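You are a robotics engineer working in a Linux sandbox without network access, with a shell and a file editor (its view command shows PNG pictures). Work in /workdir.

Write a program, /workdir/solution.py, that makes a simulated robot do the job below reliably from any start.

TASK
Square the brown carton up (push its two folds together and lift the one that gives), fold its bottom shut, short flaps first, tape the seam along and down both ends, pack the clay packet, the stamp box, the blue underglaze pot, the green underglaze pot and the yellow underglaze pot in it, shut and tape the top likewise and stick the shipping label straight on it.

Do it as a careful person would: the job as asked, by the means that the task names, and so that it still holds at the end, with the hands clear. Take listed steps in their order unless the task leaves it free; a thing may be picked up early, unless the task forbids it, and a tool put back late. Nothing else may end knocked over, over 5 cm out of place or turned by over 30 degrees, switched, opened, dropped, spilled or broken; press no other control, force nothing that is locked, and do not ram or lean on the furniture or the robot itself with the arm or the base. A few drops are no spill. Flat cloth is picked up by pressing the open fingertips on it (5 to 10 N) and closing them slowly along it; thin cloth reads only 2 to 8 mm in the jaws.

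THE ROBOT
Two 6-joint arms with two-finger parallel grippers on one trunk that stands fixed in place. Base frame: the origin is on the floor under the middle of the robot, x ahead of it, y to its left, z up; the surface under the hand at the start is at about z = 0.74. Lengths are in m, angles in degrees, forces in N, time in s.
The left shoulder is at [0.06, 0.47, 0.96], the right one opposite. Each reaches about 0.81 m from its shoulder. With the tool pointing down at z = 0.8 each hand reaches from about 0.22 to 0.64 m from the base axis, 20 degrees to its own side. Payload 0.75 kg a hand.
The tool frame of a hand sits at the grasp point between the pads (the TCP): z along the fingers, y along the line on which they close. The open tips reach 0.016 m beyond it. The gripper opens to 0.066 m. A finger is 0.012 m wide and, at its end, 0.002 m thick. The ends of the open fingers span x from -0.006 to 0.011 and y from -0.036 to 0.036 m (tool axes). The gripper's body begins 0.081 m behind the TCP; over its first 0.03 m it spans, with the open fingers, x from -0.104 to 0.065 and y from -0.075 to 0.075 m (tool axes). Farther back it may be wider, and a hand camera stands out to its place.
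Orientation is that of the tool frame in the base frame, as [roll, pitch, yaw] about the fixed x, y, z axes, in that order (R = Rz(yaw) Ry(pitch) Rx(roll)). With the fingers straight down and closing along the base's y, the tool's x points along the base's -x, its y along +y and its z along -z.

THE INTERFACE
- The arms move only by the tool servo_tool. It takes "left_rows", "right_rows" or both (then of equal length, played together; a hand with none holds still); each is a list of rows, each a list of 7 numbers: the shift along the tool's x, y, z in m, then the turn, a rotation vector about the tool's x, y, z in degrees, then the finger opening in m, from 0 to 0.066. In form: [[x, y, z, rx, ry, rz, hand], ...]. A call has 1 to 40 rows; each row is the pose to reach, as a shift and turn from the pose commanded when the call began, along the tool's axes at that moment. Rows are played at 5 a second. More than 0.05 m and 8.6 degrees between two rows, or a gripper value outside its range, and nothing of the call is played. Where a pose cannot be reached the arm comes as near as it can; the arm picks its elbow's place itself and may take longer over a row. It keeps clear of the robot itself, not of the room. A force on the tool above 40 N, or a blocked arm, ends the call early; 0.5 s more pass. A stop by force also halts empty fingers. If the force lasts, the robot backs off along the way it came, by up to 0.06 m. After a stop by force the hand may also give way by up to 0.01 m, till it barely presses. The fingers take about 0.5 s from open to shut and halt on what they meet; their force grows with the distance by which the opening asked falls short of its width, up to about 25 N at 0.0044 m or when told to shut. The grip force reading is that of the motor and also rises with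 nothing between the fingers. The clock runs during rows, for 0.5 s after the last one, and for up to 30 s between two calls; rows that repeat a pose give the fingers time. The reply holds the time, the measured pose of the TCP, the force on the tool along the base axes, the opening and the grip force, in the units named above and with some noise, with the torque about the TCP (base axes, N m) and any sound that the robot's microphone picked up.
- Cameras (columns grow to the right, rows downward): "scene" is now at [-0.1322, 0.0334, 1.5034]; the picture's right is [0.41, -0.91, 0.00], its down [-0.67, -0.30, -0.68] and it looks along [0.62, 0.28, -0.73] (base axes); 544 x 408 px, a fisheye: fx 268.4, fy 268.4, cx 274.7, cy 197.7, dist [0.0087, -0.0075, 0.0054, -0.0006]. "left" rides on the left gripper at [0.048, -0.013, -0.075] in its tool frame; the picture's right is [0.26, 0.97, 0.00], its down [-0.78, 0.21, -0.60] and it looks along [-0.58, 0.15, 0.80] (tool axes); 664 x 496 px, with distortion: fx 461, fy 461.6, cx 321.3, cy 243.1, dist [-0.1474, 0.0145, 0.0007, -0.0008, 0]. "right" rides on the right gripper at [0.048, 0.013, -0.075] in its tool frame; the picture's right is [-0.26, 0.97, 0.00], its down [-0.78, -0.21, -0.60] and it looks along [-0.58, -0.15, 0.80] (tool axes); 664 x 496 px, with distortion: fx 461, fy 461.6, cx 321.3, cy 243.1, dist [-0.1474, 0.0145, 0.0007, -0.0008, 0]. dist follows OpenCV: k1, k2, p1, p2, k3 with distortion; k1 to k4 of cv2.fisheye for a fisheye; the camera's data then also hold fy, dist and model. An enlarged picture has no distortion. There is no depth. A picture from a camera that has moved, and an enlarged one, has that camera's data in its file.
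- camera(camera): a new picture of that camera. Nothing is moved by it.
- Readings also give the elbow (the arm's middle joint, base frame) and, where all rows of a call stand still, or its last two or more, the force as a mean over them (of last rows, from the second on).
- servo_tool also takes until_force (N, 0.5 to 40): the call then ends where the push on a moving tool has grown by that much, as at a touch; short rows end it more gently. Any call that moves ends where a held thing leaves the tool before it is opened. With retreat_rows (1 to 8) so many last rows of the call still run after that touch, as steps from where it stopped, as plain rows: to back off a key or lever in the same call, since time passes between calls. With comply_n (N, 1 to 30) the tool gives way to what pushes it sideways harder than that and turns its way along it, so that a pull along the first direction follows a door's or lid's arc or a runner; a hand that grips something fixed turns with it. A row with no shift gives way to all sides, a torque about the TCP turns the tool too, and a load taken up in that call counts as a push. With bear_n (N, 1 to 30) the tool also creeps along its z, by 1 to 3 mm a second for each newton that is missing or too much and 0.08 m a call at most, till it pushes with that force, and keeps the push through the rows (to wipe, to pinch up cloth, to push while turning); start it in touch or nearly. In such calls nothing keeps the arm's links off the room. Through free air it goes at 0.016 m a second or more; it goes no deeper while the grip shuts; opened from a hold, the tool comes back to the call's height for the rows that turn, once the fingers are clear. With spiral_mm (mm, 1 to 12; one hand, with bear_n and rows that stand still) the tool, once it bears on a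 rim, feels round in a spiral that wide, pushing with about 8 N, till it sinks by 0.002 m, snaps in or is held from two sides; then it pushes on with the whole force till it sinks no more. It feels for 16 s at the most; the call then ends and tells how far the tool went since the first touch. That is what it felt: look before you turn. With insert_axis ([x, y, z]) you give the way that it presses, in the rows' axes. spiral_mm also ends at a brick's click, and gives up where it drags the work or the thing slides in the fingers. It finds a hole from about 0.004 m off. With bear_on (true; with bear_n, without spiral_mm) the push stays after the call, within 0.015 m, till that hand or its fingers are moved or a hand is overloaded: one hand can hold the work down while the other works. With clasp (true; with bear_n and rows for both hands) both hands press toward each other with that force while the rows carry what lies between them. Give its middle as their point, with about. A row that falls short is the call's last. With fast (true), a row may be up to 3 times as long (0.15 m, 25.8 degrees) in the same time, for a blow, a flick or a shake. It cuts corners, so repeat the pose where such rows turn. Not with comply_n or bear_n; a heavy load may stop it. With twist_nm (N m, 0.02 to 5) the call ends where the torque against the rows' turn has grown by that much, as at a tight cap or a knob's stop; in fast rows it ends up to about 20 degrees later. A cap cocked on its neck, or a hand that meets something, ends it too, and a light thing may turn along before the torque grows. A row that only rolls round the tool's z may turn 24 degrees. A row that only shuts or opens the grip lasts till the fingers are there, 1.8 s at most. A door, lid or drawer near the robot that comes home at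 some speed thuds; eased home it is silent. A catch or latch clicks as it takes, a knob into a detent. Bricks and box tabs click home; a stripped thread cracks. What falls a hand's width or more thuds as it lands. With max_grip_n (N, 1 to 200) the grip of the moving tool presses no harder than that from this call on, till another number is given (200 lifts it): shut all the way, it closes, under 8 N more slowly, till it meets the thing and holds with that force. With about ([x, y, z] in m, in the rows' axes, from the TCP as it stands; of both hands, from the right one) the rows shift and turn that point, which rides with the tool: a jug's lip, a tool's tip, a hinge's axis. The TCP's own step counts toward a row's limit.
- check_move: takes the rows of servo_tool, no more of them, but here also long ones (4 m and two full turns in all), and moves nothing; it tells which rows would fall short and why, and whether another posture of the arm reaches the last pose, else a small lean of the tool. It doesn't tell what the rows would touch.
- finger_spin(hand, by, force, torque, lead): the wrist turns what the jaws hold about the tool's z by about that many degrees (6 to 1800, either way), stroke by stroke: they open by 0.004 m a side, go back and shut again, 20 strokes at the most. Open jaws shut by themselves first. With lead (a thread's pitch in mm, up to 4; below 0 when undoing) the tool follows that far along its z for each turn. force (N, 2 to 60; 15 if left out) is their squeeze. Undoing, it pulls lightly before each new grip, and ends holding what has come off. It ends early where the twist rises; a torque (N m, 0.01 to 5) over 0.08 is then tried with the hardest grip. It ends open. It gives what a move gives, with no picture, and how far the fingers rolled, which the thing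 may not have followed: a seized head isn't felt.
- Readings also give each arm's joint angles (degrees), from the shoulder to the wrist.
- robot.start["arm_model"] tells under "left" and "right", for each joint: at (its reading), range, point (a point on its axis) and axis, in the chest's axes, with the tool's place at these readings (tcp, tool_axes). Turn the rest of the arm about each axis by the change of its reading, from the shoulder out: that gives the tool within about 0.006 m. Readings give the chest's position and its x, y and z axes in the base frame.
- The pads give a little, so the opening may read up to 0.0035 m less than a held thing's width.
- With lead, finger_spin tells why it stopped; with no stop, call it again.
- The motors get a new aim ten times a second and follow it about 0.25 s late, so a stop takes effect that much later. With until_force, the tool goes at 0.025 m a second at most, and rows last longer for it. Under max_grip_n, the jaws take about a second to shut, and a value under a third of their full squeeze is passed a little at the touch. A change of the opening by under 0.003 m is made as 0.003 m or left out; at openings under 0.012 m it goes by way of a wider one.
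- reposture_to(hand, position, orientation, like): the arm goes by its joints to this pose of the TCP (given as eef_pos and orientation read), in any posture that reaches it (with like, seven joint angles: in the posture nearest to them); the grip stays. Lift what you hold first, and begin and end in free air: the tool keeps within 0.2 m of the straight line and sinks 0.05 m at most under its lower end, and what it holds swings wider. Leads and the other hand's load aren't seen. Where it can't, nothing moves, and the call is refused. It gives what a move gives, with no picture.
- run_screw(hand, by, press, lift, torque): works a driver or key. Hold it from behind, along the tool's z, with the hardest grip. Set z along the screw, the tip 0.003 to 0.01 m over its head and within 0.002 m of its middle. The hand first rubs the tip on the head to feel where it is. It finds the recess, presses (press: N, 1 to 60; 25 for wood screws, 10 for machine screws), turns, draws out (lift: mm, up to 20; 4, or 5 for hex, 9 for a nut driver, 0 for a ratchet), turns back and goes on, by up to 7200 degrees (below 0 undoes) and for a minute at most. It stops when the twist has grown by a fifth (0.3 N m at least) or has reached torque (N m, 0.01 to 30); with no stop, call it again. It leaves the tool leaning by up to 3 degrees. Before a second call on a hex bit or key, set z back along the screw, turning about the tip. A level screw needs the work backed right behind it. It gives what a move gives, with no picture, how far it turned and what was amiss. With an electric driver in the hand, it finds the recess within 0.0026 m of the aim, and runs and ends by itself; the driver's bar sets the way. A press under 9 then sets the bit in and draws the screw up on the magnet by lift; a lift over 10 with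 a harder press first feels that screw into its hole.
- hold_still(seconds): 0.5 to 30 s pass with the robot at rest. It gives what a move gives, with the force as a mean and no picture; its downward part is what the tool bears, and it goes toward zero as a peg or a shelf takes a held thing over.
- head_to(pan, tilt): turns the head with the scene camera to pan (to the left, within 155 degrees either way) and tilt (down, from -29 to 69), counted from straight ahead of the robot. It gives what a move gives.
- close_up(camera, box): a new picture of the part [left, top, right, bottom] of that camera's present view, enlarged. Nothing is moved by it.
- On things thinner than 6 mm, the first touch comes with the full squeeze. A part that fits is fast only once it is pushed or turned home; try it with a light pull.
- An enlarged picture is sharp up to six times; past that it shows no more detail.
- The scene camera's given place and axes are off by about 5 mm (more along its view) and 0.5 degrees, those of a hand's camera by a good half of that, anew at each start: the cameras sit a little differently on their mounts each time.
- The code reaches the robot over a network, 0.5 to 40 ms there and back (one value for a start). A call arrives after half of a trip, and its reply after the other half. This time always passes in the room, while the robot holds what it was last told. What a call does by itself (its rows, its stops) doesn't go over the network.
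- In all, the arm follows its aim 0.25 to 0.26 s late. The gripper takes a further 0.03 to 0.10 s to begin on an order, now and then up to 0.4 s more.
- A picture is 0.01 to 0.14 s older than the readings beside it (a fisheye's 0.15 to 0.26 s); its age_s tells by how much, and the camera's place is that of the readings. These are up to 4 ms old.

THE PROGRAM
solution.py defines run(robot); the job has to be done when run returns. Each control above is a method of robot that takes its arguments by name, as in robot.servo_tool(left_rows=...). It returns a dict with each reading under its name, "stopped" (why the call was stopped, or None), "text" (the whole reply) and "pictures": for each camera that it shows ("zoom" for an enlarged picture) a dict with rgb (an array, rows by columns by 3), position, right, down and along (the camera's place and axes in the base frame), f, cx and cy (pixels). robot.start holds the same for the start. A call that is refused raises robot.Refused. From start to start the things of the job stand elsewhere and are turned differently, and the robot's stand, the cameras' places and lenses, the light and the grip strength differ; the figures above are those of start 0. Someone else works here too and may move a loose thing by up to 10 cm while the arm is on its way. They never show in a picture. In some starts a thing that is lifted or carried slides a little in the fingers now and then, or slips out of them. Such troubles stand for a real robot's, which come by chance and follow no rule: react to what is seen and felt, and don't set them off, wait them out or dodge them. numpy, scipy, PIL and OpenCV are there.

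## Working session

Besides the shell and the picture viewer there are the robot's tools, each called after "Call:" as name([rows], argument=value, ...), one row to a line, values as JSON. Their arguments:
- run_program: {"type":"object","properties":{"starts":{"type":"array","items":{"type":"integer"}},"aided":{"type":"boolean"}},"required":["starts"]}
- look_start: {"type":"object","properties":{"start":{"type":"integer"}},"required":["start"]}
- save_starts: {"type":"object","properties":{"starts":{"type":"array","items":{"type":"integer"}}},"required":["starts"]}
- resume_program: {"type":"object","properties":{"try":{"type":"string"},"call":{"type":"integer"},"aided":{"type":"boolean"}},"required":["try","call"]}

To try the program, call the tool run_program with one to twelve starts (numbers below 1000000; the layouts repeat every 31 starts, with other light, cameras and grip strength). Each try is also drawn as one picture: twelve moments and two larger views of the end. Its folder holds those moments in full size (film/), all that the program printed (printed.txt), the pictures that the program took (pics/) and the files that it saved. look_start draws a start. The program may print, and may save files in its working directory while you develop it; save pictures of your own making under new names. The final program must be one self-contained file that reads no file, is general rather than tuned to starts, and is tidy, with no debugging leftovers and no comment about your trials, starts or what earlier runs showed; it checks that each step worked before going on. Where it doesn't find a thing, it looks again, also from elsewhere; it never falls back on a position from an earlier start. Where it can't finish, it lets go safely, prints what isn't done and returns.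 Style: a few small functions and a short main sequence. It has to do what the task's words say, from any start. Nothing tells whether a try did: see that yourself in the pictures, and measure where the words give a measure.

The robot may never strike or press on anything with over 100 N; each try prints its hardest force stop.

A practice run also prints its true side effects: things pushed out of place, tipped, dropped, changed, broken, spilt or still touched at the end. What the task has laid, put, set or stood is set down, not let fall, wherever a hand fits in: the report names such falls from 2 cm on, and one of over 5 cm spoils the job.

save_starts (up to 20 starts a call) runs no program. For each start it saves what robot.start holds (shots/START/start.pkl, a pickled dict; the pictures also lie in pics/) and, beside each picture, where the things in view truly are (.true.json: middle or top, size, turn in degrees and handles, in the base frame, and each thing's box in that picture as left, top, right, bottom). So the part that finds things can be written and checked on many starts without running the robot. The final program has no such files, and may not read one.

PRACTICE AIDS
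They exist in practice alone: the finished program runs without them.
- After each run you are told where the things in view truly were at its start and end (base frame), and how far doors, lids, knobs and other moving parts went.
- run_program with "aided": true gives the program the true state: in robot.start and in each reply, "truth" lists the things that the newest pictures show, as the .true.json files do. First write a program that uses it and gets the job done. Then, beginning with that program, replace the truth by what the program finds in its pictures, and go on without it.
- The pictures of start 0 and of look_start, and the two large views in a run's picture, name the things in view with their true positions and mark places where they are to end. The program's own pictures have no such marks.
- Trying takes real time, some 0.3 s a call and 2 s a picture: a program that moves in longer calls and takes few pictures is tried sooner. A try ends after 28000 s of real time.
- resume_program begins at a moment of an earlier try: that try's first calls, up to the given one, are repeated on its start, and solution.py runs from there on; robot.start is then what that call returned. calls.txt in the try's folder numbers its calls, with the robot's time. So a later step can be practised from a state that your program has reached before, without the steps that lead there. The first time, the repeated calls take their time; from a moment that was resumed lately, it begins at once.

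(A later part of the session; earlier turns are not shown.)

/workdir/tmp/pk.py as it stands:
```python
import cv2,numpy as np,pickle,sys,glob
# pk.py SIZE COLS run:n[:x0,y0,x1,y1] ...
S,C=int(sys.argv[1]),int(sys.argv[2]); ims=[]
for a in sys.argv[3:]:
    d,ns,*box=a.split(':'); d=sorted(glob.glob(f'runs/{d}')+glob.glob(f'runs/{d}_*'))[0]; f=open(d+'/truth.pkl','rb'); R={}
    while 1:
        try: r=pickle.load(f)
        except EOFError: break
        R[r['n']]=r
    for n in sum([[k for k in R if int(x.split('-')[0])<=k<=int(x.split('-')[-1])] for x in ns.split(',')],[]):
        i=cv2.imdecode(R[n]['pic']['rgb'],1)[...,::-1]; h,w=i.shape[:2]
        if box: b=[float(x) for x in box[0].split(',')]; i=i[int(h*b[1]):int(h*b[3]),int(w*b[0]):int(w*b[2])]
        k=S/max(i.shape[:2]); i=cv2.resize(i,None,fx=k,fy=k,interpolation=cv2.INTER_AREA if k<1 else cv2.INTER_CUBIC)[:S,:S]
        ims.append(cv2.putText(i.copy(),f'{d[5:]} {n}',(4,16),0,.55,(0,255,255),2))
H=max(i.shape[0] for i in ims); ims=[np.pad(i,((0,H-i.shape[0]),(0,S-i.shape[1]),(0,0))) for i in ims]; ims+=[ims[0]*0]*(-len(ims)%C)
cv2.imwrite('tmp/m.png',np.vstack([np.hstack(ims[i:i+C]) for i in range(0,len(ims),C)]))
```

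View /workdir/tmp/m.png

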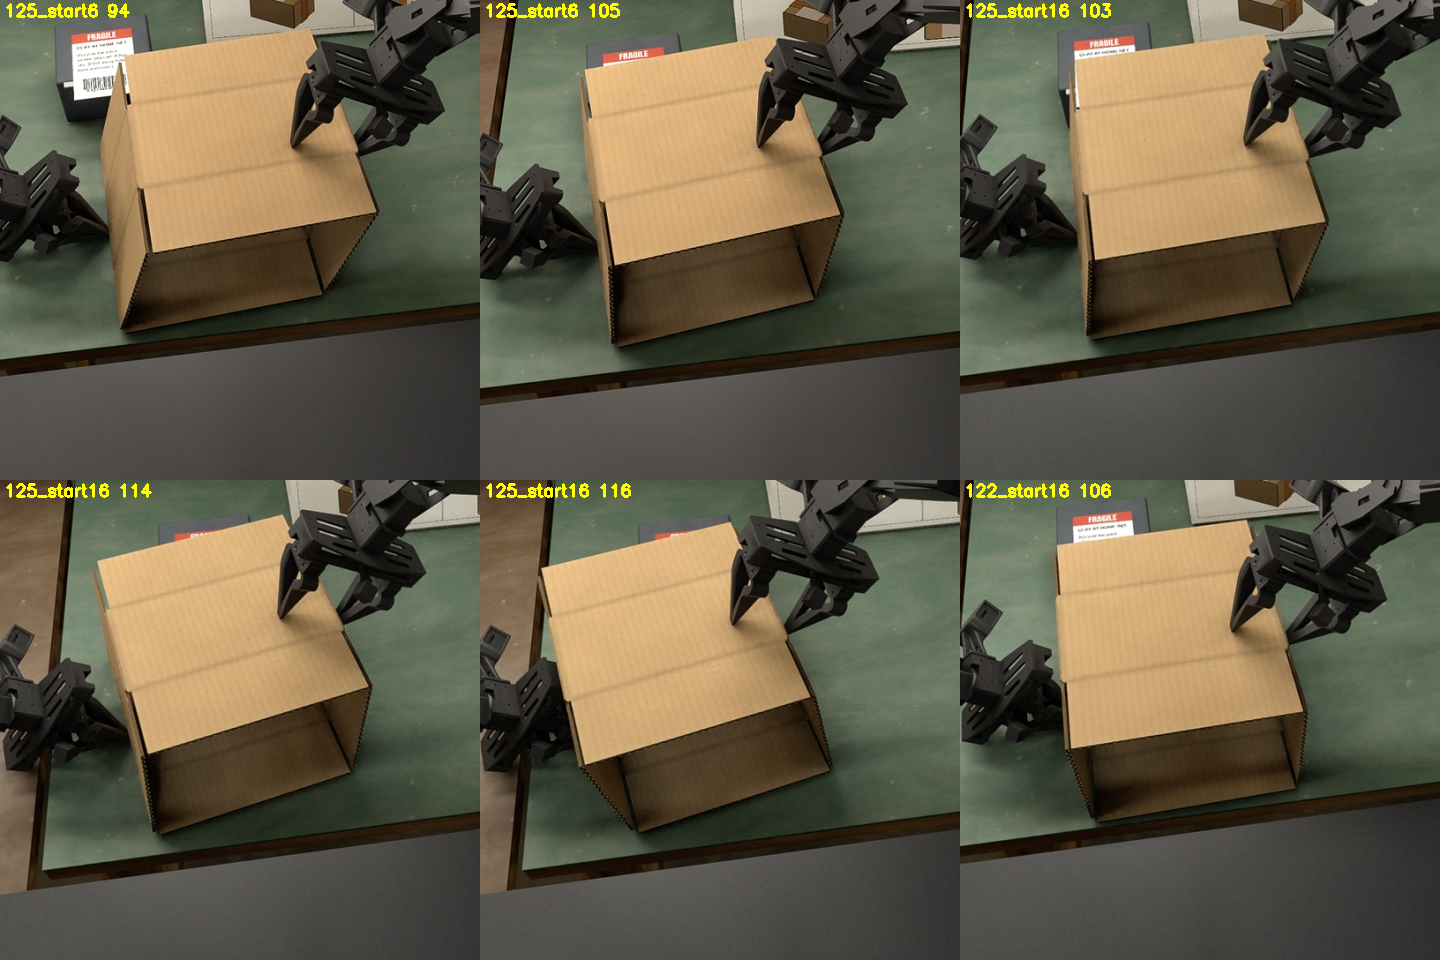

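```bash
cd /workdir; cat dev/p5_items.py dev/p6_label.py; for s in 1 11; do echo == $s; awk '/## pack/,/## long2/' runs/125_start$s/log.txt | cut -c1-200 | head -60; done
```

```text
# ---------------------------------------------------------------- the goods

CARRY_HEIGHT, PARKED = TABLE + 0.14, 0.345

# The way of each just over the carton's floor (along the seam, across it); it pushes the one before to the end wall.
# The flat goods lie at the ends, so that the short flaps have room to fold in.
PACKING = {'stamp box': [(-0.042, 0.016)], 'clay packet': [(0.028, 0.016), (-0.028, 0.016), (0.05, 0.016)],
           'yellow pot': [(-0.018, 0.016), (0.034, 0.016), (0.025, 0.049)],
           'blue pot': [(-0.024, 0.008), (-0.036, 0.016), (-0.026, 0.045)], 'green pot': [(0, 0)]}

# Points on the outside of the open hand (tool axes): the fingers, the rail and the two cameras.
HAND_POINTS = np.array([(x, y * side, z) for side in (1, -1) for x, y, z in (
    (0, 0.036, 0.016), (0, 0.046, -0.012), (0, 0.056, -0.04), (0.02, 0.075, -0.07), (-0.02, 0.075, -0.07), (0.065, 0.025, -0.063), (-0.104, 0.025, -0.096))])

# How a hand takes one of the goods: its closing line turned from the good's width, its lean about that line, and its roll.
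Grasp = namedtuple('Grasp', 'arm twist lean roll')


def grasp_way(grasp, good, grip=None):
    toward = azimuth(good.p - grasp.arm.shoulder)
    closing = heading(toward + 90 + wrap(good.yaw + grasp.twist - toward - 90, 180))
    R = rot(closing, grasp.lean) @ rot(np.cross(Z, closing), grasp.roll) @ frame(-Z, closing)
    return Way(level(good.p, TABLE + good.kind.grasp), R, grip)


def within_reach(arm, way):
    return arm.reaches(way) and arm.reaches(way._replace(p=level(way.p, CARRY_HEIGHT)))


def choose_grasp(bench, name, arms):
    """The most upright grasp that is within reach and keeps clear of the neighbours."""
    good, blocks, pot = bench.goods[name], bench.blocks(name), is_round(bench.goods[name].kind)

    def awkwardness(g):
        return abs(g.lean) + 3 * abs(g.roll) + (0 if pot else 1.5 * abs(g.twist)) + 35 * arms.index(g.arm)

    options = product(arms, range(-90, 90, 15) if pot else range(-16, 17, 8), range(-40, 41, 5), [0] if pot else range(-16, 17, 4))
    best, lowest = None, np.inf
    for grasp in sorted(map(Grasp._make, options), key=awkwardness):
        if awkwardness(grasp) > lowest:
            break
        way = grasp_way(grasp, good)
        if within_reach(grasp.arm, way):
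            cost = awkwardness(grasp) + 3000 * max(0, 0.012 - clearance(way.p + HAND_POINTS @ way.R.T, blocks)) + 2 * abs(way.R[0, 1])
            if cost < lowest:
                best, lowest = grasp, cost
    if best is None:
        raise Failure(f'the {name} is out of reach')
    return best


def travel(bot, arm, way, height):
    """Up to that height, and on it to over way."""
    if arm.goal.p[2] < height - 0.005:
        bot.fly({arm: arm.touch(level(arm.goal.p, height) + arm.goal.R @ Z * TIP, arm.goal.R)})
    bot.swing({arm: way._replace(p=level(way.p, height))})


def holds(arm, kind):
    return -0.008 < arm.width - kind.width < 0.005


def look_closely(bot, arm, way, name, good, height):
    travel(bot, arm, way, height)
    bot.fly({arm: Way(way.p - way.R @ vec(-0.012, 0, 0.04) + Z * abs(way.R[2, 0]) * 0.03)})
    seen = fit_good(bot.picture(arm), GOODS[name], [good], 0.02, good.kind)
    log('   seen', name, seen and (mm(seen.p - good.p), round(seen.yaw - good.yaw), round(seen.score, 2), seen.kind.height))
    return seen


def lift(bot, arm, way, kind, height):
    """Close the jaws at way. True if they come up with a thing of that kind."""
    bot.fly({arm: way._replace(p=way.p - way.R @ Z * 0.04)}, 0.1)
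    if not bot.gets_through({arm: way}, 0.06) or norm(arm.p - way.p) > 0.009:
        log('   off', arm)
        return False
    bot.move({arm: [Way(grip=0)] * 6}, max_grip_n=18)
    log('   grip', arm.width)
    if not holds(arm, kind):
        return False
    arm.hold(kind.weight, ZERO, ZERO)
    drawn = way.p - way.R @ Z * 0.04
    bot.move({arm: [Way(drawn), Way(level(drawn, height))]}, 0.12)
    return holds(arm, kind)


def let_go(bot, arm, opening, height):
    arm.hold(0, ZERO, ZERO)
    bot.move({arm: [Way(grip=opening)] * 3}, max_grip_n=200)
    bot.fly({arm: arm.touch(level(arm.goal.p, height) + arm.goal.R @ Z * TIP, arm.goal.R, None, ZERO)}, 0.12)


def pick(bot, bench, name, arms, height):
    for _ in range(6):
        good, grasp = bench.goods[name], choose_grasp(bench, name, arms)
        arm, way = grasp.arm, grasp_way(grasp, good, OPEN)
        seen = look_closely(bot, arm, way, name, good, height)
        if seen and seen.kind is not good.kind:
            bench.goods[name] = seen
        elif seen and lift(bot, arm, Way(level(seen.p, way.p[2]), rot(Z, seen.yaw - good.yaw) @ way.R), good.kind, height):
            return grasp
        else:
            let_go(bot, arm, OPEN, height)
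            bot.rest(arm)
            bench.see_good(name)
    raise Failure(f'the {name} cannot be picked up')


def set_down(bot, arm, kind, point, height):
    for _ in range(3):
        if bot.gets_through({arm: Way(point - Z * 0.002)}, 0.04, until_force=14) or arm.p[2] < point[2] + 0.013:
            break
    log('   down', arm)
    let_go(bot, arm, kind.width + 0.008, height)


def look_for_dropped(bot, bench, name):
    for arm in bot.arms:
        if arm.weight:
            bench.goods[name] = bench.goods[name]._replace(p=level(arm.p, TABLE))
            let_go(bot, arm, OPEN, max(arm.p[2], TOP_UP + 0.12))
            bot.rest(arm)
    bench.see_good(name)


def parking_spots(bench):
    """Along the near edge, to the left of where the carton will be handled."""
    for y in (0.54, 0.45, 0.36, 0.63):
        near = max(0.275, bench.near + (0.035 if y < bench.left + 0.04 else -0.08))
        yield from (vec(x, y, TABLE) for x in np.arange(near, bench.near + 0.25, 0.01))


def handover_spots(bench):
    """Beside the flat carton, the nearest to the left arm first."""
    spots = [vec(x, y, TABLE) for x in np.arange(bench.near + 0.05, 0.56, 0.02) for y in np.arange(-0.14, 0.16, 0.02)]
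    flat = Block(bench.flat.p, bench.flat.yaw, 0.38, 0.26, 0.01)
    return sorted((p for p in spots if clearance(p, [flat]) > 0.05), key=lambda p: norm(p - bench.bot.left.shoulder))


def choose_spot(bench, name, grasp, held):
    """A free spot, and the waypoint that stands the good on it."""
    arm, kind, blocks = grasp.arm, bench.goods[name].kind, bench.blocks(name)
    room = np.array([(x * 0.053, y * (kind.length / 2 + 0.015), 0.01) for x, y in product(np.linspace(-1, 1, 7), repeat=2)])
    upright = rot(held[:, 1] * (1, 1, 0), grasp.lean) @ frame(-Z, held[:, 1])
    parking = product((90, -90, 0, 180), parking_spots(bench)) if arm.sign > 0 else []
    nearer = ((azimuth(held[:, 1]) + turn, spot) for spot in handover_spots(bench) for turn in (0, 20, -20, 40, -40))
    for yaw, spot in chain(parking, nearer):
        way = Way(level(spot, TABLE + kind.grasp), rot(Z, yaw - azimuth(held[:, 1])) @ upright)
        if within_reach(arm, way) and clearance(spot + room @ rot(Z, -yaw), blocks) > 0:
            return Good(spot, yaw, 1, kind), way
    raise Failure(f'there is no room for the {name}')


def shift(bot, bench, name):
    """Carry one of the goods to a parking spot, or with the right hand to where the left one reaches it."""
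    grasp = pick(bot, bench, name, bot.arms, CARRY_HEIGHT)
    arm = grasp.arm
    good, way = choose_spot(bench, name, grasp, arm.goal.R)
    travel(bot, arm, way, CARRY_HEIGHT)
    bot.fly({arm: Way(way.p + Z * 0.02)}, 0.1)
    set_down(bot, arm, good.kind, way.p, CARRY_HEIGHT)
    bench.goods[name] = good
    if good.p[1] < PARKED:
        bot.rest(arm)
        bench.see_good(name)


def clear_the_table(bot, bench):
    """Stand the goods aside, the nearest to the left arm first."""
    for _ in range(12):
        waiting = [name for name, good in bench.goods.items() if good.p[1] < PARKED]
        if not waiting:
            return
        name = min(waiting, key=lambda name: norm(bench.goods[name].p - bot.left.shoulder))
        try:
            shift(bot, bench, name)
        except Dropped:
            look_for_dropped(bot, bench, name)
        except Blocked:
            bot.back_off(*bot.arms)
            bench.see_good(name)
    raise Failure('the goods cannot be stood aside')


def pack(bot, bench, name, box):
    left, height = bot.left, box.top[2] + 0.12
    bench.see_good(name)
    pick(bot, bench, name, [left], height)
    kind = bench.goods[name].kind
    path = [level(box.top + box.t * t + box.s * s, TABLE + 0.01 + kind.grasp) for t, s in PACKING[name]]
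    travel(bot, left, Way(path[0], frame(-Z, x=-box.s)), height)
    bot.fly({left: Way(path[0] + Z * 0.07)}, 0.12)
    bot.gets_through({left: [Way(point + Z * 0.02) for point in path]}, 0.05)
    log('   in', left)
    set_down(bot, left, kind, path[-1], height)
    del bench.goods[name]


def pack_all(bot, bench):
    """The left hand packs, while the right one holds the carton by a flap."""
    for name in [name for name in PACKING for _ in range(3)]:
        try:
            if name in bench.goods:
                pack(bot, bench, name, bench.see_box(LAID_OUT, -50, free=()))
        except Dropped:
            if clearance(level(bot.left.p, TABLE), [Block(bench.box.top, azimuth(bench.box.t), LENGTH, WIDTH, HEIGHT)]) < -0.01:
                let_go(bot, bot.left, bench.goods.pop(name).kind.width, TOP_UP + 0.12)
            else:
                look_for_dropped(bot, bench, name)
        except Blocked:
            bot.back_off(bot.left)
    if bench.goods:
        raise Failure('the goods keep slipping')
    let_go_of_short_flaps(bot, [bot.right], bench.box, 50)


# ---------------------------------------------------------------- the label

# In the label's axes, whose x points away from the hand: where it is pinched, and its corner as it hangs from the fingertips.
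PINCH, HELD_CORNER = vec(-0.043, 0, 0), vec(-0.012, -0.038, 0.007)
# How far beside the seam its middle belongs.
LABEL_OFFSET = 0.028
# The sag of its corner makes the hanging label look turned by up to so many degrees.
SAG_TWIST = 12
# The joint angles near which the left hand lies level.
LEVEL_POSTURE = vec(30, 40, 100, -30, -35, -50)


def at_label(point, yaw, grip=None):
    """The left fingertips at point, on the near end of a label that points along yaw."""
    return at_tip(point, rot(Z, yaw) @ rot(Y, 31) @ frame(heading(-42), x=heading(48)), grip)


def take_label(bot, label):
    left, point, back = bot.left, level(label.p, LABEL_LEVEL) + rot(Z, label.yaw) @ PINCH, -heading(label.yaw - 42)
    bot.swing({left: at_label(point + back * 0.04 + Z * 0.13, label.yaw, 0.03)}, near=LEVEL_POSTURE)
    bot.fly({left: at_label(point + back * 0.04 + Z * 0.008, label.yaw)}, 0.1)
    bot.move({left: [at_label(point + Z * 0.002, label.yaw)] + [Way(grip=grip) for grip in (0.02, 0.012, 0, 0, 0, 0)]}, 0.04)
    bot.zoom(point, .1); lab(bot)
    bot.move({left: [at_label(point + Z * up - heading(label.yaw) * back, label.yaw) for up, back in ((0.04, 0.01), (0.15, 0.03))]}, 0.05)
    lab(bot)


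def aim_label(bot, middle, yaw):
    """Hold the label over middle. The place and the yaw to aim at, so that it really is there; None if the hand is empty."""
    aim = Place(middle, yaw)
    for _ in range(2):
        hover = rot(Z, yaw) @ vec(-0.01, 0, 0.1)
        bot.swing({bot.left: at_label(aim.p + hover, aim.yaw)}, 0.1, LEVEL_POSTURE)
        bot.call('hold_still', seconds=1)
        corner = middle + hover + rot(Z, yaw) @ HELD_CORNER
        seen = find_held_label(bot.zoom(corner, 0.1), corner, yaw)
        lab(bot); log('   label', seen and (mm((seen.p - corner) @ rot(Z, yaw)), round(seen.yaw - yaw, 1), round(seen.score, 2)))
        if not seen:
            return None
        across, twist = heading(yaw + 90), seen.yaw - yaw
        aim = Place(aim.p - across * (across @ (seen.p - corner)), aim.yaw - twist * (abs(twist) > SAG_TWIST))
    return aim


def lay_label(bot, box, middle, aim):
    """Let the free end touch first, draw the held end back and down, and leave the label under the right hand's fingers."""
    left, right = bot.arms

    def held(along, up, grip=None):
        return at_label(aim.p + box.t * along + Z * up, aim.yaw, grip)

    def dab(along, up=0.0):
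        return right.touch(middle + box.t * along + Z * up, frame(sloped(box.t, 70), y=box.s), 0.042, -Z * 7 * (up == 0))

    bot.move({left: [held(0.012, 0.065), held(0.028, 0.045), held(0.04, 0.022), held(0.046, 0.008)]}, 0.03)
    bot.zoom(middle, .13); lab(bot)
    bot.swing({right: dab(-0.02, 0.08)})
    bot.fly({right: dab(-0.02, 0.02)})
    bot.move({right: [dab(-0.02, 0.001), dab(-0.02)]}, 0.04)
    bot.move({left: [held(0.046, 0.012, 0.014)] * 3})
    bot.move({left: held(0.08, 0.014)}, 0.03)
    bot.fly({left: held(0.11, 0.12)})
    bot.zoom(middle, .13); lab(bot)
    last = -0.02
    for along in (0.002, 0.024, 0.046, -0.044):
        bot.move({right: [dab(last, 0.001), dab(last, 0.018), dab(along, 0.018), dab(along, 0.001), dab(along), dab(along)]}, 0.05)
        last = along
    bot.move({right: [dab(last, 0.001), dab(last, 0.06)]})


def stick_label(bot, bench):
    """Lay the label lengthwise on the far half of the top, as the instruction sheet shows it."""
    for _ in range(4):
        box = bench.see_box(90, 90)
        middle, yaw = box.top + Z * BOARD + box.s * LABEL_OFFSET, azimuth(-box.t)
        take_label(bot, bench.see_label())
        aim = aim_label(bot, middle, yaw)
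        if aim:
            lay_label(bot, box, middle, aim)
            return check_label(bot, bench.see_box(90, 90))
    raise Failure('the label cannot be picked up')


def check_label(bot, box):
    guess = Place(box.top + box.s * LABEL_OFFSET, azimuth(-box.t))
    shape = outline(oblong(0.114, 0.076, box.top[2] + BOARD), 10)
    label = bot.find('label on the carton', lambda picture: best_fit(paper(picture), shape, 'white', [guess], 0.04, 25, 0.55), box.top, 0.16)
    lab(bot); log('   stuck', mm((label.p - box.top) @ np.column_stack([box.t, box.s])), round(label.yaw - guess.yaw, 1), round(label.score, 2))
    if abs(label.yaw - guess.yaw) > 10:
        raise Failure('the label is not straight')
== 1
## pack 307
   score 0.051 -64,-54,3,-54
   score 0.056 -65,-61,2,-51
   score 0.055 -66,-59,2,-51
308 box 372,56,851 92 skew 2 err 7,4 1,0 -65,-61,2,-51 bb=90 bt=-6 ft=-68 lt=-48 rb=91 rt=-54
   seen stamp box ('1,2,0', -5, np.float64(0.56), 0.032)
   grip 0.049
   in L p389,15,801 e-1,0,0 r0,0,0 f0,-1,2 w49 q54,53,55,0,71,59 |
   down L p390,14,785 e1,-1,6 r-1,0,0 f-5,6,9 w49 q54,54,55,0,70,59 |
   score 0.032 -66,-54,3,-53
   score 0.034 -67,-56,2,-54
   score 0.029 -66,-57,1,-52
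   score 0.033 -64,-54,2,-54
   score 0.034 -66,-56,2,-54
   score 0.032 -67,-55,0,-55
   score 0.019 -64,-55,1,-53
   score 0.021 -66,-59,0,-51
   score 0.021 -65,-59,-1,-51
FAILURE the carton is not to be seen [('main', 2186), ('persist', 2025), ('pack_all', 1899), ('see_box', 2170), ('see_box', 893), ('find', 346)]
== 11
## pack 284
   score 0.122 -62,-51,-10,-54
285 box 367,49,851 90 skew 2 err 2,0 1,-1 -62,-51,-10,-54 bt=-13 ft=-69 lt=-49 rb=91 rt=-52
   seen stamp box ('-1,4,0', 2, np.float64(0.66), 0.032)
   grip 0.049
   in L p381,7,800 e-2,0,-1 r0,0,0 f0,0,2 w49 q55,54,53,0,73,57 |
   down L p383,3,789 e0,-5,10 r-1,-1,0 f0,0,7 w49 q55,55,54,0,70,57 |
   score 0.101 -63,-51,-12,-55
301 box 373,46,851 90 skew 1 err 4,0 2,-1 -63,-51,-12,-55 bb=90 bt=-13 ft=-69 lt=-49 rb=90 rt=-51
   seen clay packet ('-2,1,0', 0, np.float64(0.67), 0.038)
   grip 0.0518
   in L p374,74,809 e-15,-23,8 r-2,-1,-2 f2,-13,-2 w52 q51,39,79,1,59,50 |
   down L p377,69,796 e-12,-27,16 r-4,-1,-1 f-2,-13,7 w52 q51,41,80,2,56,50 |
   score 0.115 -63,-52,-12,-54
316 box 374,50,851 89 skew 2 err 5,1 2,-1 -63,-52,-12,-54 bt=-13 ft=-68 lt=-48 rb=90 rt=-52
   seen yellow pot ('-3,2,0', 0, np.float64(0.79), 0.046)
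   grip 0.0391
   in L p419,68,819 e-4,-8,11 r-1,-1,-1 f-8,6,10 w39 q48,45,66,0,67,48 |
   ! 328 persist>pack_all>pack>set_down>gets_through stopped in row 3 (left hand): the force on the tool changed by as much as was asked; the commanded pose now lies on the row's line, as far along as
328 L p423,66,815 e0,0,0 r0,0,0 f-1,2,2 w39 q48,46,66,1,66,47 |
   ! 329 persist>pack_all>pack>set_down>gets_through stopped in row 4 (left hand): the force on the tool changed by as much as was asked; the commanded pose now lies on the row's line, as far along as
329 L p422,67,815 e0,0,0 r0,0,0 f-4,4,0 w39 q48,45,67,1,65,47 |
   ! 330 persist>pack_all>pack>set_down>gets_through stopped in row 4 (left hand): the force on the tool changed by as much as was asked; the commanded pose now lies on the row's line, as far along as
330 L p423,67,814 e0,0,0 r0,0,0 f-4,4,0 w39 q48,45,68,1,64,47 |
   down L p423,67,814 e0,0,0 r0,0,0 f-4,4,0 w39 q48,45,68,1,64,47 |
   score 0.119 -65,-50,-11,-52
333 box 373,44,851 88 skew 2 err 2,0 1,0 -65,-50,-11,-52 bt=-13 ft=-68 lt=-48 rb=90 rt=-49
   seen blue pot ('-1,1,0', 0, np.float64(0.77), 0.046)
   grip 0.0391
   in L p414,11,815 e-4,-7,7 r-1,0,-1 f-9,5,5 w39 q52,57,45,0,78,52 |
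   ! 345 persist>pack_all>pack>set_down>gets_through stopped in row 3 (left hand): the force on the tool changed by as much as was asked; the commanded pose now lies on the row's line, as far along as
345 L p418,12,815 e0,0,0 r0,0,0 f3,-4,3 w39 q52,57,45,0,77,52 |
   ! 346 persist>pack_all>pack>set_down>gets_through stopped in row 4 (left hand): the force on the tool changed by as much as was asked; the commanded pose now lies on the row's line, as far along as
346 L p421,11,814 e0,0,0 r0,0,0 f-4,6,0 w39 q52,56,47,0,74,52 |
   ! 347 persist>pack_all>pack>set_down>gets_through stopped in row 4 (left hand): the force on the tool changed by as much as was asked; the commanded pose now lies on the row's line, as far along as
347 L p421,11,815 e0,0,0 r0,0,0 f-5,7,0 w39 q52,54,50,0,72,52 |
   down L p421,11,815 e0,0,0 r0,0,0 f-5,7,0 w39 q52,54,50,0,72,52 |
   score 0.12 -65,-50,-11,-51
350 box 374,44,851 88 skew 2 err 2,0 0,0 -65,-50,-11,-51 bb=90 bt=-13 ft=-68 lt=-48 rb=90 rt=-50
   seen green pot ('-1,1,0', 0, np.float64(0.73), 0.046)
   grip 0.0394
   in L p375,42,819 e1,-2,11 r0,-1,0 f-2,0,16 w39 q54,44,68,0,67,55 |
   down L p379,38,811 e5,-6,25 r-2,-2,0 f-1,2,22 w39 q54,45,69,0,64,55 |
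## back 365
   score 0.137 -63,-52,-10,-51
368 box 372,44,851 88 skew 3 err 0,0 0,1 -63,-52,-10,-51 lt=-48 rt=-48
   score 0.144 -62,-18,-11,-14
377 box 388,-93,851 135 skew 2 err 1,0 0,0 -62,-18,-11,-14 bt=-12 rt=-16
## short2 377
   T bt=-12 bw=92 lb=90 lt=106 lw=88 rb=90 rt=108 rw=88 ('438,-36,797', -44.0, 90) ('385,-91,748', -44.0, None)
   score 0.132 -59,88,-10,68
386 box 387,-93,851 135 skew 2 err 1,0 -1,0 -59,88,-10,68 bt=-12 rt=64
   T bt=-12 ft=-68 lb=90 lt=106 lw=88 rb=90 rt=108 rw=88 ('439,-36,797', -44.0, 90) ('385,-91,748', -44.0, None)
   score 0.135 -58,88,-11,64
395 box 387,-93,851 135 skew 2 err 0,0 -1,0 -58,88,-11,64 bt=-12 rt=64
   ! 398 persist>shut_short_flaps>fold_short_flaps>gets_through stopped in row 20 (right hand): the force on the tool passed its limit at 43 N (the readings are from after the stop) (hand on the other
398 L p348,-36,857 e0,0,0 r0,0,0 f3,-7,4 w14 q62,53,45,-6,80,112 | R p452,-135,858 e0,0,0 r0,0,0 f0,-2,2 w8 q40,33,82,0,57,-5 |
BLOCKED 398
   score 0.154 -60,64,-10,67
402 box 390,-96,851 135 skew 2 err 0,0 0,0 -60,64,-10,67 bt=-12 rt=64
```

```bash
cd /workdir; python3 tmp/pk.py 480 3 125_start1:308,324 125_start11:301,316,333,368; sed -n '/^class Bench/,$p' dev/p1_sight.py
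```

```text
class Bench:
    """What has been seen of the table and the things on it."""

    def __init__(self, bot):
        self.bot, self.goods, self.tube, self.box = bot, {}, None, None
        bot.rest(*bot.arms)
        bot.look()
        self.near, self.left = find_table(bot.scene)
        self.see_label()
        self.gun_home = self.see_gun()
        self.see_flat()
        picture = bot.zoom(vec(self.near + 0.2, self.left - 0.22, TABLE), 0.34)
        for name in GOODS:
            self.goods[name] = self.seek(picture, name) or self.see_good(name)

    def see_label(self):
        self.label = self.bot.find('label', find_label, vec(self.near + 0.33, self.left - 0.18, LABEL_LEVEL), 0.22, [self.bot.left])
        return self.label

    def see_gun(self):
        self.gun = self.bot.find('tape gun', find_gun, vec(self.near + 0.23, self.left - 0.84, TABLE), 0.3, [self.bot.right])
        return self.gun

    def see_flat(self):
        self.flat = self.bot.find('carton', lambda picture: find_flat(picture, self.near, self.left),
                                  vec(self.near + 0.19, self.left - 0.5, TABLE), 0.38, self.bot.arms)
        return self.flat

    def see_tube(self, spread):
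        self.bot.rest(*self.bot.arms)
        self.tube = self.bot.find('carton', lambda picture: find_tube(picture, self.tube, spread), self.tube.p + heading(self.tube.yaw) * 0.05, 0.28)
        return self.tube

    def see_box(self, long, short, free=None):
        """Look at the upright carton, whose flaps should stand at these angles; the free arms (else both) make way."""
        self.bot.rest(*(self.bot.arms if free is None else free))
        far, near = np.broadcast_to(long, 2)
        guess = self.box._replace(flaps=(far, short, near, short))
        self.box = self.bot.find('carton', lambda picture: find_box(picture, guess), guess.top - Z * 0.05, 0.24)
        return self.box

    def see_carton(self):
        if self.box:
            self.see_box(self.box.flaps[::2], self.box.flaps[1::2].mean())
        elif self.tube:
            self.see_tube(vec(0.02, 0.02, 8, 30))

    def station(self, z):
        """Where the carton is shut and taped."""
        return box_at(vec(max(0.39, self.near + 0.09), -0.09, z), 138)

    def packing_place(self):
        x = max(0.36, self.near + 0.08)
        return box_at(vec(x, 0.06 + (x - 0.36) / 2, TOP_UP), 90)

    def seek(self, picture, name):
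        last = self.goods.get(name)

        def allowed(p):
            on_table = 0.2 < p[0] < self.near + 0.43 and -0.35 < p[1] < self.left
            return (on_table or (last and norm((p - last.p)[:2]) < 0.14)) and clearance(level(p, TABLE), self.blocks(name)[1:]) > 0.005 and norm(p - level(self.feeder().p, p[2])) > 0.055
        return find_good(picture, GOODS[name] if last else GOODS[name][:1], allowed)

    def see_good(self, name, free=()):
        last = self.goods.get(name)
        point, radius = (last.p, 0.2) if last else (vec(self.near + 0.2, self.left - 0.3, TABLE), 0.4)
        self.goods[name] = self.bot.find(name, lambda picture: self.seek(picture, name), point, radius, free)
        return self.goods[name]

    def feeder(self):
        return Block(self.label.p + heading(self.label.yaw) * 0.014, self.label.yaw, 0.145, 0.12, 0.078)

    def blocks(self, but=None):
        """The feeder, the part of the next table that is in use, and the goods."""
        in_use = [Block(vec(self.near + x + 0.3, self.left + y + 0.3, 0), 0, 0.6, 0.6, height) for x, y, height in ((0.13, 0.245, 0.1), (0.195, 0.16, 0.08))]
        return [self.feeder(), *in_use] + [Block(good.p, good.yaw, *good.kind[:3]) for name, good in self.goods.items() if name != but]
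```

View /workdir/tmp/m.png

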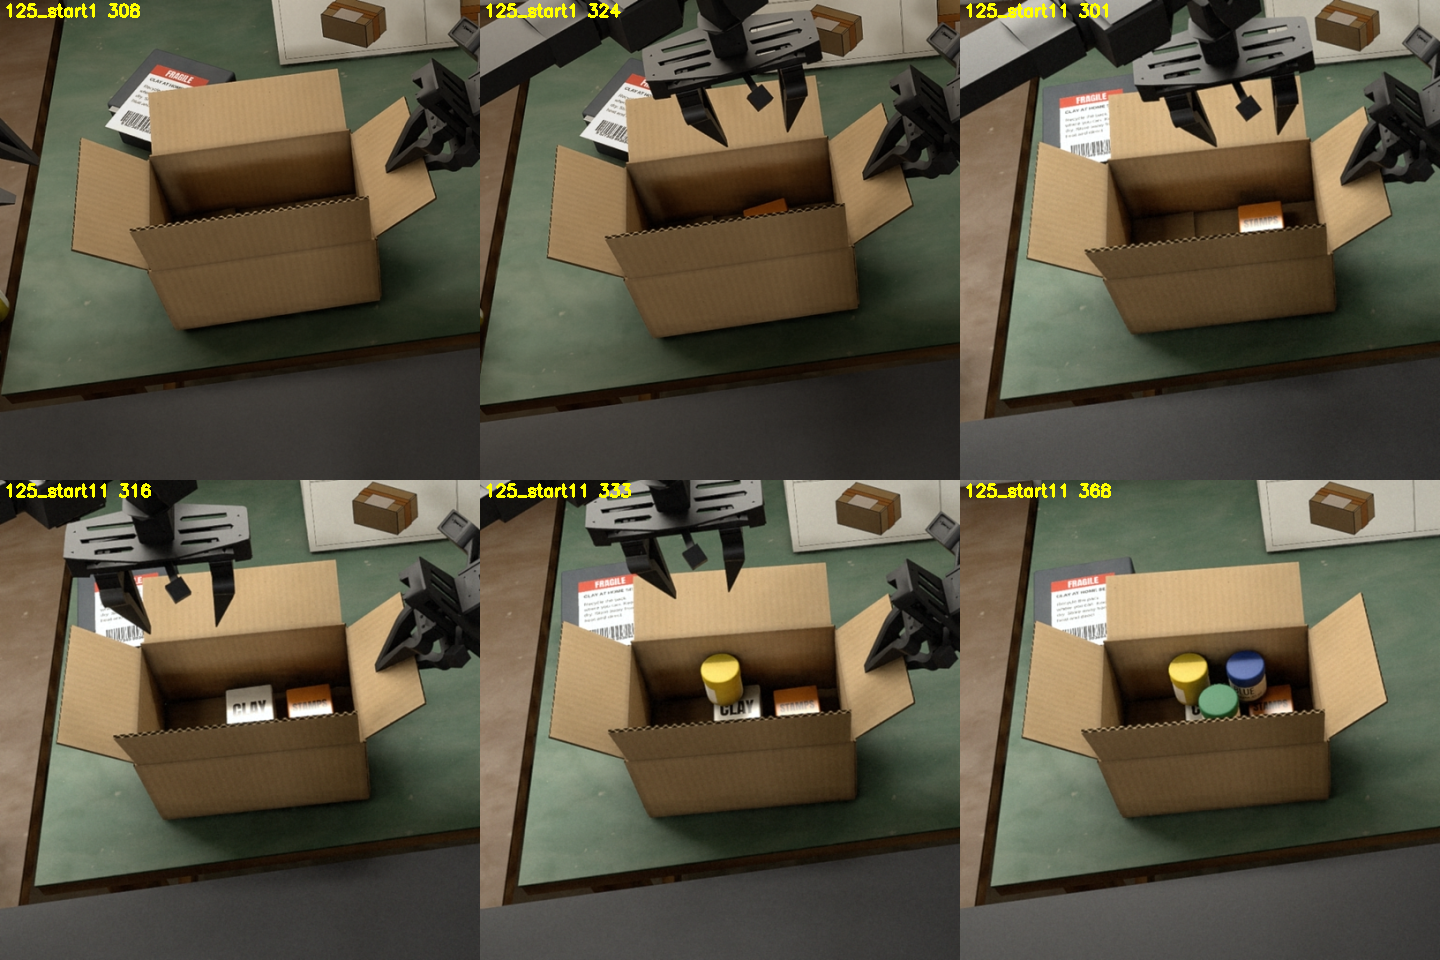

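```bash
cd /workdir; for s in 3 16; do echo == $s; awk '/## label/,0' runs/125_start$s/log.txt | grep -v score | cut -c1-170 | head -24; done; awk '/## long2/,/## label/' runs/125_start16/log.txt | grep -n "heard\|strip\|again" | cut -c1-150; sed -n '/^def find_box/,/^def /p' dev/p1_sight.py
```

```text
== 3
## label 488
489 box 385,-85,851 137 skew 1 err 0,1 0,-1 92,93,86,93 bt=90 rt=95
   L ('630,100,820', -88.0, 0, [0.815, 0.824], 'tool', '28,23,26') tip 586,96,819 e 0,-2,2 w 90
   ! 495 persist>stick_label>take_label>gets_through stopped in row 10 (left hand): the force on the tool passed its limit at 40 N (the readings are from after the stop);
495 L p555,119,830 e0,0,0 r0,0,0 f-1,1,-1 w8 q32,40,99,-30,-23,-45 |
BLOCKED 495
499 box 385,-85,851 137 skew 1 err 0,1 0,-2 92,93,87,94 bt=90 rt=95
500 box 385,-85,851 137 skew 1 err 0,0 0,-2 92,93,86,93 bt=90 rt=95
   L ('614,109,819', -91.0, 1, [0.815, 0.824], 'tool', '30,24,27') tip 567,108,819 e -1,-2,2 w 87
   ! 506 persist>stick_label>take_label>gets_through stopped in row 5 (left hand): the held thing left the tool; the commanded pose is now the measured one
506 L p547,122,857 e0,0,0 r0,0,0 f1,0,1 w0 q30,37,103,-35,-30,-44 |
   L ('587,112,928', -95.0, 44, [0.888, 0.968], 'tool', '42,-7,44') tip 539,112,965 e 0,1,0 w 0
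   L ('432,-83,927', -137.0, 44, [0.887, 0.967], 'tool', '40,-4,35') tip 396,-58,958 e -1,0,3 w 0
   label ('8,6,-221', np.float64(-8.7), np.float64(0.8))
   L ('431,-88,925', -137.0, 44, [0.885, 0.965], 'tool', '41,-4,36') tip 394,-62,956 e 2,0,1 w 0
   label ('9,1,-221', np.float64(-8.7), np.float64(0.81))
   L ('412,-74,865', -132.0, 0, [0.854, 0.875], 'tool', '38,25,33') tip 367,-40,868 e 2,-2,6 w 0
   L ('410,-72,855', -132.0, 1, [0.854, 0.856], 'tool', '113,-40,117') tip 319,4,973 e 1,-1,-2 w 139
530 box 383,-83,851 137 skew 1 err 0,0 -1,-1 100,88,100,94 bt=90 rt=95
   L ('410,-72,855', -132.0, 0, [0.854, 0.855], 'tool', '-113,-540,218') tip 300,472,1065 e 0,2,1 w 660
   stuck -12,26 0.4 0.84
== 16
## label 672
673 box 401,-98,851 140 skew 1 err 3,-1 0,-1 92,93,86,94 bt=90 rt=94
   L ('585,42,819', -90.0, 0, [0.815, 0.824], 'tool', '24,26,22') tip 544,39,813 e -2,-2,-4 w 76
   ! 679 persist>stick_label>take_label>gets_through stopped in row 9 (left hand): the force on the tool passed its limit at 40 N (the readings are from after the stop); 
679 L p521,64,822 e0,0,0 r0,0,0 f-2,1,-1 w8 q40,42,98,-15,-21,-57 |
BLOCKED 679
   ! jump 681 left 3 39,16,108,-48,-8,-24 39,13,106,-90,-6,19
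683 box 401,-98,851 140 skew 1 err 3,-1 0,-1 92,94,86,95 bt=90 rt=94
684 box 401,-98,851 140 skew 1 err 3,-1 0,-1 92,93,86,94 bt=90 rt=94
   L ('572,53,819', -95.0, 0, [0.815, 0.824], 'tool', '24,28,24') tip 529,55,813 e -3,-1,-4 w 70
   ! 690 persist>stick_label>take_label>gets_through stopped in row 9 (left hand): the force on the tool passed its limit at 40 N (the readings are from after the stop); 
690 L p505,82,822 e0,0,0 r0,0,0 f-4,5,2 w7 q37,39,103,-28,-26,-48 |
BLOCKED 690
694 box 401,-98,851 140 skew 1 err 3,-1 0,-1 92,94,86,94 bt=90 rt=94
695 box 401,-98,851 140 skew 1 err 3,-1 0,-1 92,93,86,94 bt=90 rt=94
   L ('555,65,819', -98.0, 0, [0.815, 0.823], 'tool', '21,27,23') tip 515,71,812 e -1,0,-5 w 73
   ! 701 persist>stick_label>take_label>gets_through stopped in row 12 (left hand): the arm was blocked (hand on something outside); the commanded pose is now the measure
701 L p480,100,842 e0,0,0 r0,0,0 f-3,2,0 w6 q36,32,110,-40,-26,-39 |
BLOCKED 701
705 box 401,-98,851 140 skew 1 err 3,-1 0,-1 92,93,86,95 bt=90 rt=94
FAILURE the arms keep meeting something [('main', 2186), ('persist', 2029)]
18:   ! 476 persist>seal>tape>roll_tape>roll_up_far_end>go>gets_through heard: rip
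20:   ! 477 persist>seal>tape>roll_tape>roll_up_far_end>go>gets_through heard: snap, rip
28:   ! 483 persist>seal>tape>roll_tape>roll_along_seam>land>go>gets_through heard: rip
31:   ! 484 persist>seal>tape>roll_tape>roll_along_seam>follow>go>gets_through heard: rip
35:   ! 486 persist>seal>tape>roll_tape>roll_along_seam>follow>go>gets_through heard: rip
39:   ! 488 persist>seal>tape>roll_tape>roll_along_seam>follow>go>gets_through heard: rip
43:   ! 491 persist>seal>tape>roll_tape>roll_along_seam>follow>go>gets_through heard: rip, rip
47:   ! 493 persist>seal>tape>roll_tape>roll_along_seam>follow>go>gets_through heard: rip
51:   ! 495 persist>seal>tape>roll_tape>roll_along_seam>go>gets_through heard: rip
63:   ! 507 persist>seal>tape>roll_tape>roll_down_near_end>go>gets_through heard: rip
66:   ! 509 persist>seal>tape>roll_tape>roll_down_near_end>go>gets_through heard: rip
68:   ! 510 persist>seal>tape>roll_tape>roll_down_near_end>go>gets_through heard: snap, rip, snap
73:   strip False
85:   ! 548 persist>seal>tape>roll_tape>roll_up_far_end>go>gets_through heard: rip
87:   ! 549 persist>seal>tape>roll_tape>roll_up_far_end>go>gets_through heard: snap, rip
95:   ! 555 persist>seal>tape>roll_tape>roll_along_seam>land>go>gets_through heard: rip
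98:   ! 556 persist>seal>tape>roll_tape>roll_along_seam>follow>go>gets_through heard: rip
102:   ! 558 persist>seal>tape>roll_tape>roll_along_seam>follow>go>gets_through heard: rip
106:   ! 560 persist>seal>tape>roll_tape>roll_along_seam>follow>go>gets_through heard: rip
110:   ! 563 persist>seal>tape>roll_tape>roll_along_seam>follow>go>gets_through heard: rip
114:   ! 565 persist>seal>tape>roll_tape>roll_along_seam>follow>go>gets_through heard: rip, rip
118:   ! 567 persist>seal>tape>roll_tape>roll_along_seam>go>gets_through heard: rip
130:   ! 579 persist>seal>tape>roll_tape>roll_down_near_end>go>gets_through heard: rip
133:   ! 581 persist>seal>tape>roll_tape>roll_down_near_end>go>gets_through heard: rip
136:   ! 583 persist>seal>tape>roll_tape>roll_down_near_end>go>gets_through heard: snap
140:   strip False
152:   ! 620 persist>seal>tape>roll_tape>roll_up_far_end>go>gets_through heard: rip
154:   ! 621 persist>seal>tape>roll_tape>roll_up_far_end>go>gets_through heard: snap, rip
162:   ! 627 persist>seal>tape>roll_tape>roll_along_seam>land>go>gets_through heard: rip
165:   ! 628 persist>seal>tape>roll_tape>roll_along_seam>follow>go>gets_through heard: rip
169:   ! 630 persist>seal>tape>roll_tape>roll_along_seam>follow>go>gets_through heard: rip
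173:   ! 632 persist>seal>tape>roll_tape>roll_along_seam>follow>go>gets_through heard: rip
177:   ! 635 persist>seal>tape>roll_tape>roll_along_seam>follow>go>gets_through heard: rip
181:   ! 637 persist>seal>tape>roll_tape>roll_along_seam>follow>go>gets_through heard: rip
185:   ! 639 persist>seal>tape>roll_tape>roll_along_seam>go>gets_through heard: rip, rip
197:   ! 651 persist>seal>tape>roll_tape>roll_down_near_end>go>gets_through heard: rip
199:   ! 652 persist>seal>tape>roll_tape>roll_down_near_end>go>gets_through heard: rip
203:   ! 655 persist>seal>tape>roll_tape>roll_down_near_end>go>gets_through heard: snap
207:   strip False
def find_box(picture, guess):
    """The carton as it is expected; where that fits badly, with its flaps at other angles or farther off."""
    z, best, highest = guess.top[2], None, 0.04
    for spread in (vec(0.012, 0.012, 5, 5, *[8] * 4), vec(0.012, 0.012, 5, 5, *[30] * 4), vec(0.04, 0.04, 14, 8, *[15] * 4)):
        numbers, score = fit_carton(picture, partial(standing, z), vec(*guess.top[:2], azimuth(guess.t), 0, *guess.flaps), spread)
        log('   score', round(score, 3), ii(numbers[4:]))
        if score > highest:
            best, highest = box_at(level(numbers, z), *numbers[2:4])._replace(flaps=numbers[4:]), score + 0.003
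        if highest > 0.075:
            break
    return best


# A thing on the table that hands and carton are to stay clear of; its length lies along yaw.
Block = namedtuple('Block', 'p yaw length width height')


def clearance(points, blocks):
```

```bash
cd /workdir; awk '/## long2/,/## label/' runs/125_start16/log.txt | sed -n '8,27p;80,90p' | cut -c1-130; for s in 3 9 12; do echo == $s; awk '/## long2/,/## label/' runs/125_start$s/log.txt | grep -A9 -m1 "^-155" | cut -c1-130; done
```

```text
   score 0.079 43,93,88,89
452 box 398,-93,851 139 skew 2 err 2,-1 -1,0 43,93,88,89 bb=90 bt=90 fb=90 ft=43 lb=90 lt=91 rt=95
   score 0.112 90,92,90,95
459 box 398,-93,851 139 skew 1 err 2,-1 -1,-1 90,92,90,95 bb=90 bt=90 fb=90 ft=90 lb=90 lt=91 rt=95
   gun 446,-618,769 14 0,0,0 0
   gun score 0.66 -16,-16,-5
471 seen -107,-29,43 held -7,1,-8 -3,3,0
-155,40 115 pv 3 -4 true -162,-2,30 be 110 ln 0 f 6,-7,-6 l:114,1,-57
-150,-42 134 pv 2 -4 true -151,-3,-61 be 129 ln -1 f 8,-7,-4 l:114,1,-57
-126,-42 134 pv 2 -4 true -125,-2,-65 be 131 ln -2 f -9,6,-6 l:114,1,-57
   ! 476 persist>seal>tape>roll_tape>roll_up_far_end>go>gets_through heard: rip
-125,-32 134,9 pv 3 -11 true -122,-1,-58 be 125 ln -2 f -13,5,-5 l:114,1,-57
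   ! 477 persist>seal>tape>roll_tape>roll_up_far_end>go>gets_through heard: snap, rip
-125,8 130,8 pv 3 -12 true -123,1,-22 be 120 ln -2 f -7,1,-8 l:114,1,-57
-125,14 124,1 pv 6 -5 true -122,12,-8 be 119 ln 2 f -6,7,-4 l:114,1,-57
-120,36 116 pv 7 -5 true -128,14,17 be 111 ln 4 f -6,7,-3 l:114,1,-57
-94,28 108 pv 7 -5 true -104,15,14 be 103 ln 4 f -5,7,-4 l:114,1,-57
   patch score 0.61
481 seen -101,9,28 miss 0,0,0
-94,26 107 pv 8 -5 true -104,4,14 be 102 ln 2 f 3,-5,-6 l:114,1,-57
   gun score 0.67 -8,-7,-5
543 seen -109,-17,41 held -5,1,-12 -4,8,0
-155,40 115 pv 9 -4 true -162,8,24 be 111 ln 0 f 7,-7,-7 l:113,1,-57
-150,-42 134 pv 8 -4 true -148,6,-62 be 131 ln -1 f 8,-8,-4 l:113,1,-57
-126,-42 134 pv 8 -3 true -125,4,-68 be 131 ln -1 f -9,8,-5 l:113,1,-57
   ! 548 persist>seal>tape>roll_tape>roll_up_far_end>go>gets_through heard: rip
-125,-32 134,9 pv 9 -10 true -123,9,-61 be 126 ln -1 f -15,6,-6 l:113,1,-57
   ! 549 persist>seal>tape>roll_tape>roll_up_far_end>go>gets_through heard: snap, rip
-125,8 130,8 pv 10 -11 true -122,11,-24 be 122 ln -1 f -8,1,-7 l:113,1,-57
-125,14 124,1 pv 11 -6 true -125,16,-14 be 119 ln 1 f -7,8,-4 l:113,1,-57
-120,36 116 pv 12 -6 true -131,18,12 be 110 ln 3 f -6,7,-4 l:113,1,-57
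== 3
-155,40 115 pv 17 3 true -152,0,41 be 117 ln 1 f 6,-8,-6 l:111,2,-57
-150,-42 134 pv 16 2 true -149,1,-39 be 136 ln 1 f 8,-8,-3 l:111,2,-57
-126,-42 134 pv 16 3 true -125,1,-46 be 136 ln 0 f -9,8,-6 l:111,2,-57
   ! 436 persist>seal>tape>roll_tape>roll_up_far_end>go>gets_through heard: rip
-125,-32 134,9 pv 16 -5 true -124,3,-45 be 129 ln 0 f -14,8,-6 l:111,2,-57
   ! 437 persist>seal>tape>roll_tape>roll_up_far_end>go>gets_through heard: rip
-125,8 130,8 pv 16 -6 true -125,3,-10 be 125 ln -1 f -7,1,-8 l:111,2,-57
-125,14 124,1 pv 16 0 true -120,3,6 be 124 ln 0 f -7,8,-4 l:111,2,-57
-120,36 116 pv 16 1 true -118,2,28 be 117 ln 0 f -6,8,-4 l:111,2,-57
-94,28 108 pv 16 1 true -90,3,20 be 109 ln 0 f -4,7,-2 l:111,2,-57
== 9
-155,40 115 pv 4 2 true -153,-5,41 be 116 ln 0 f 5,-5,-4 l:114,0,-57 ft=81
-150,-42 134 pv 4 2 true -148,-4,-40 be 136 ln 0 f 6,-5,-3 l:114,0,-57 ft=81
-126,-42 134 pv 4 2 true -123,-3,-45 be 136 ln 0 f -8,6,-6 l:114,0,-57 ft=81
   ! 452 persist>seal>tape>roll_tape>roll_up_far_end>go>gets_through heard: rip
-125,-32 134,9 pv 4 -5 true -123,-1,-39 be 131 ln 0 f -14,5,-6 l:114,0,-57 ft=81
   ! 453 persist>seal>tape>roll_tape>roll_up_far_end>go>gets_through heard: rip
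-125,8 130,8 pv 3 -7 true -122,-3,-4 be 126 ln -1 f -8,1,-8 l:114,0,-57 ft=81
-125,14 124,1 pv 4 -1 true -121,-1,4 be 124 ln 0 f -6,6,-4 l:114,0,-57 ft=81
-120,36 116 pv 5 0 true -120,0,30 be 117 ln 1 f -5,5,-5 l:114,0,-57 ft=81
-94,28 108 pv 5 0 true -93,0,25 be 109 ln 1 f -4,6,-4 l:114,0,-57 ft=81
== 12
-155,40 115 pv 14 3 true -151,-2,37 be 117 ln -1 f 7,-8,-7 l:113,0,-57
-150,-42 134 pv 15 2 true -148,3,-37 be 136 ln 3 f 10,-8,-4 l:113,0,-57
-126,-42 134 pv 15 4 true -123,1,-43 be 138 ln 0 f -10,9,-6 l:113,0,-57
   ! 458 persist>seal>tape>roll_tape>roll_up_far_end>go>gets_through heard: rip
-125,-32 134,9 pv 15 -4 true -122,2,-43 be 131 ln -1 f -14,5,-8 l:113,0,-57
   ! 459 persist>seal>tape>roll_tape>roll_up_far_end>go>gets_through heard: rip
-125,8 130,8 pv 15 -4 true -123,4,-5 be 127 ln -1 f -6,0,-8 l:113,0,-57
-125,14 124,1 pv 16 -4 true -127,6,-6 be 120 ln -1 f -9,10,-4 l:113,0,-57
-120,36 116 pv 15 -2 true -127,2,16 be 114 ln -1 f -8,9,-2 l:113,0,-57
-94,28 108 pv 14 2 true -89,1,14 be 111 ln -2 f -5,8,-4 l:113,0,-57
```

```bash
cd /workdir; ls dev tmp | tr '\n' ' ' | cut -c1-2500
```

```text
dev: all.py b.sh dbg.py e1.py e10.py e11.py e12.py e13.py e14.py e15.py e16.py e17.py e18.py e19.py e2.py e20.py e21.py e22.py e23.py e24.py e25.py e26.py e27.py e3.py e4.py e5.py e6.py e7.py e8.py e9.py f.sh fm.py full.py gunlib.py k.sh l.sh lib.py m.py mock.py mockx.py old p0_base.py p1_sight.py p2_flat.py p2_moves.py p3_flaps.py p4_tape.py p5_items.py p6_label.py p7_main.py s.py t.sh x10.py x10_ok.py  tmp: a.png cal.py dj.py ds.py ed.py fit.py gs.py gs2.py gs3.py gs4.py hc.pkl hc.py ik.py k1 k2 lag.py lay.py layouts.pkl lk.py ln.py log.txt lp.py m.png m1.png m2.png mv.py ne.py ov.py pk.py r1.py ra.py rb.py rc.py rd.py sc0.png sc1.png sc2.png sc3.png sd0.png sd1.png state.pkl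 t.py t1.py t2.py tb.py tc.py tg.py tl.py top.png top.py tr.py truth.pkl tv.py v1.py v2.py v3.py v4.py v5.py v6.py ws.py 
```

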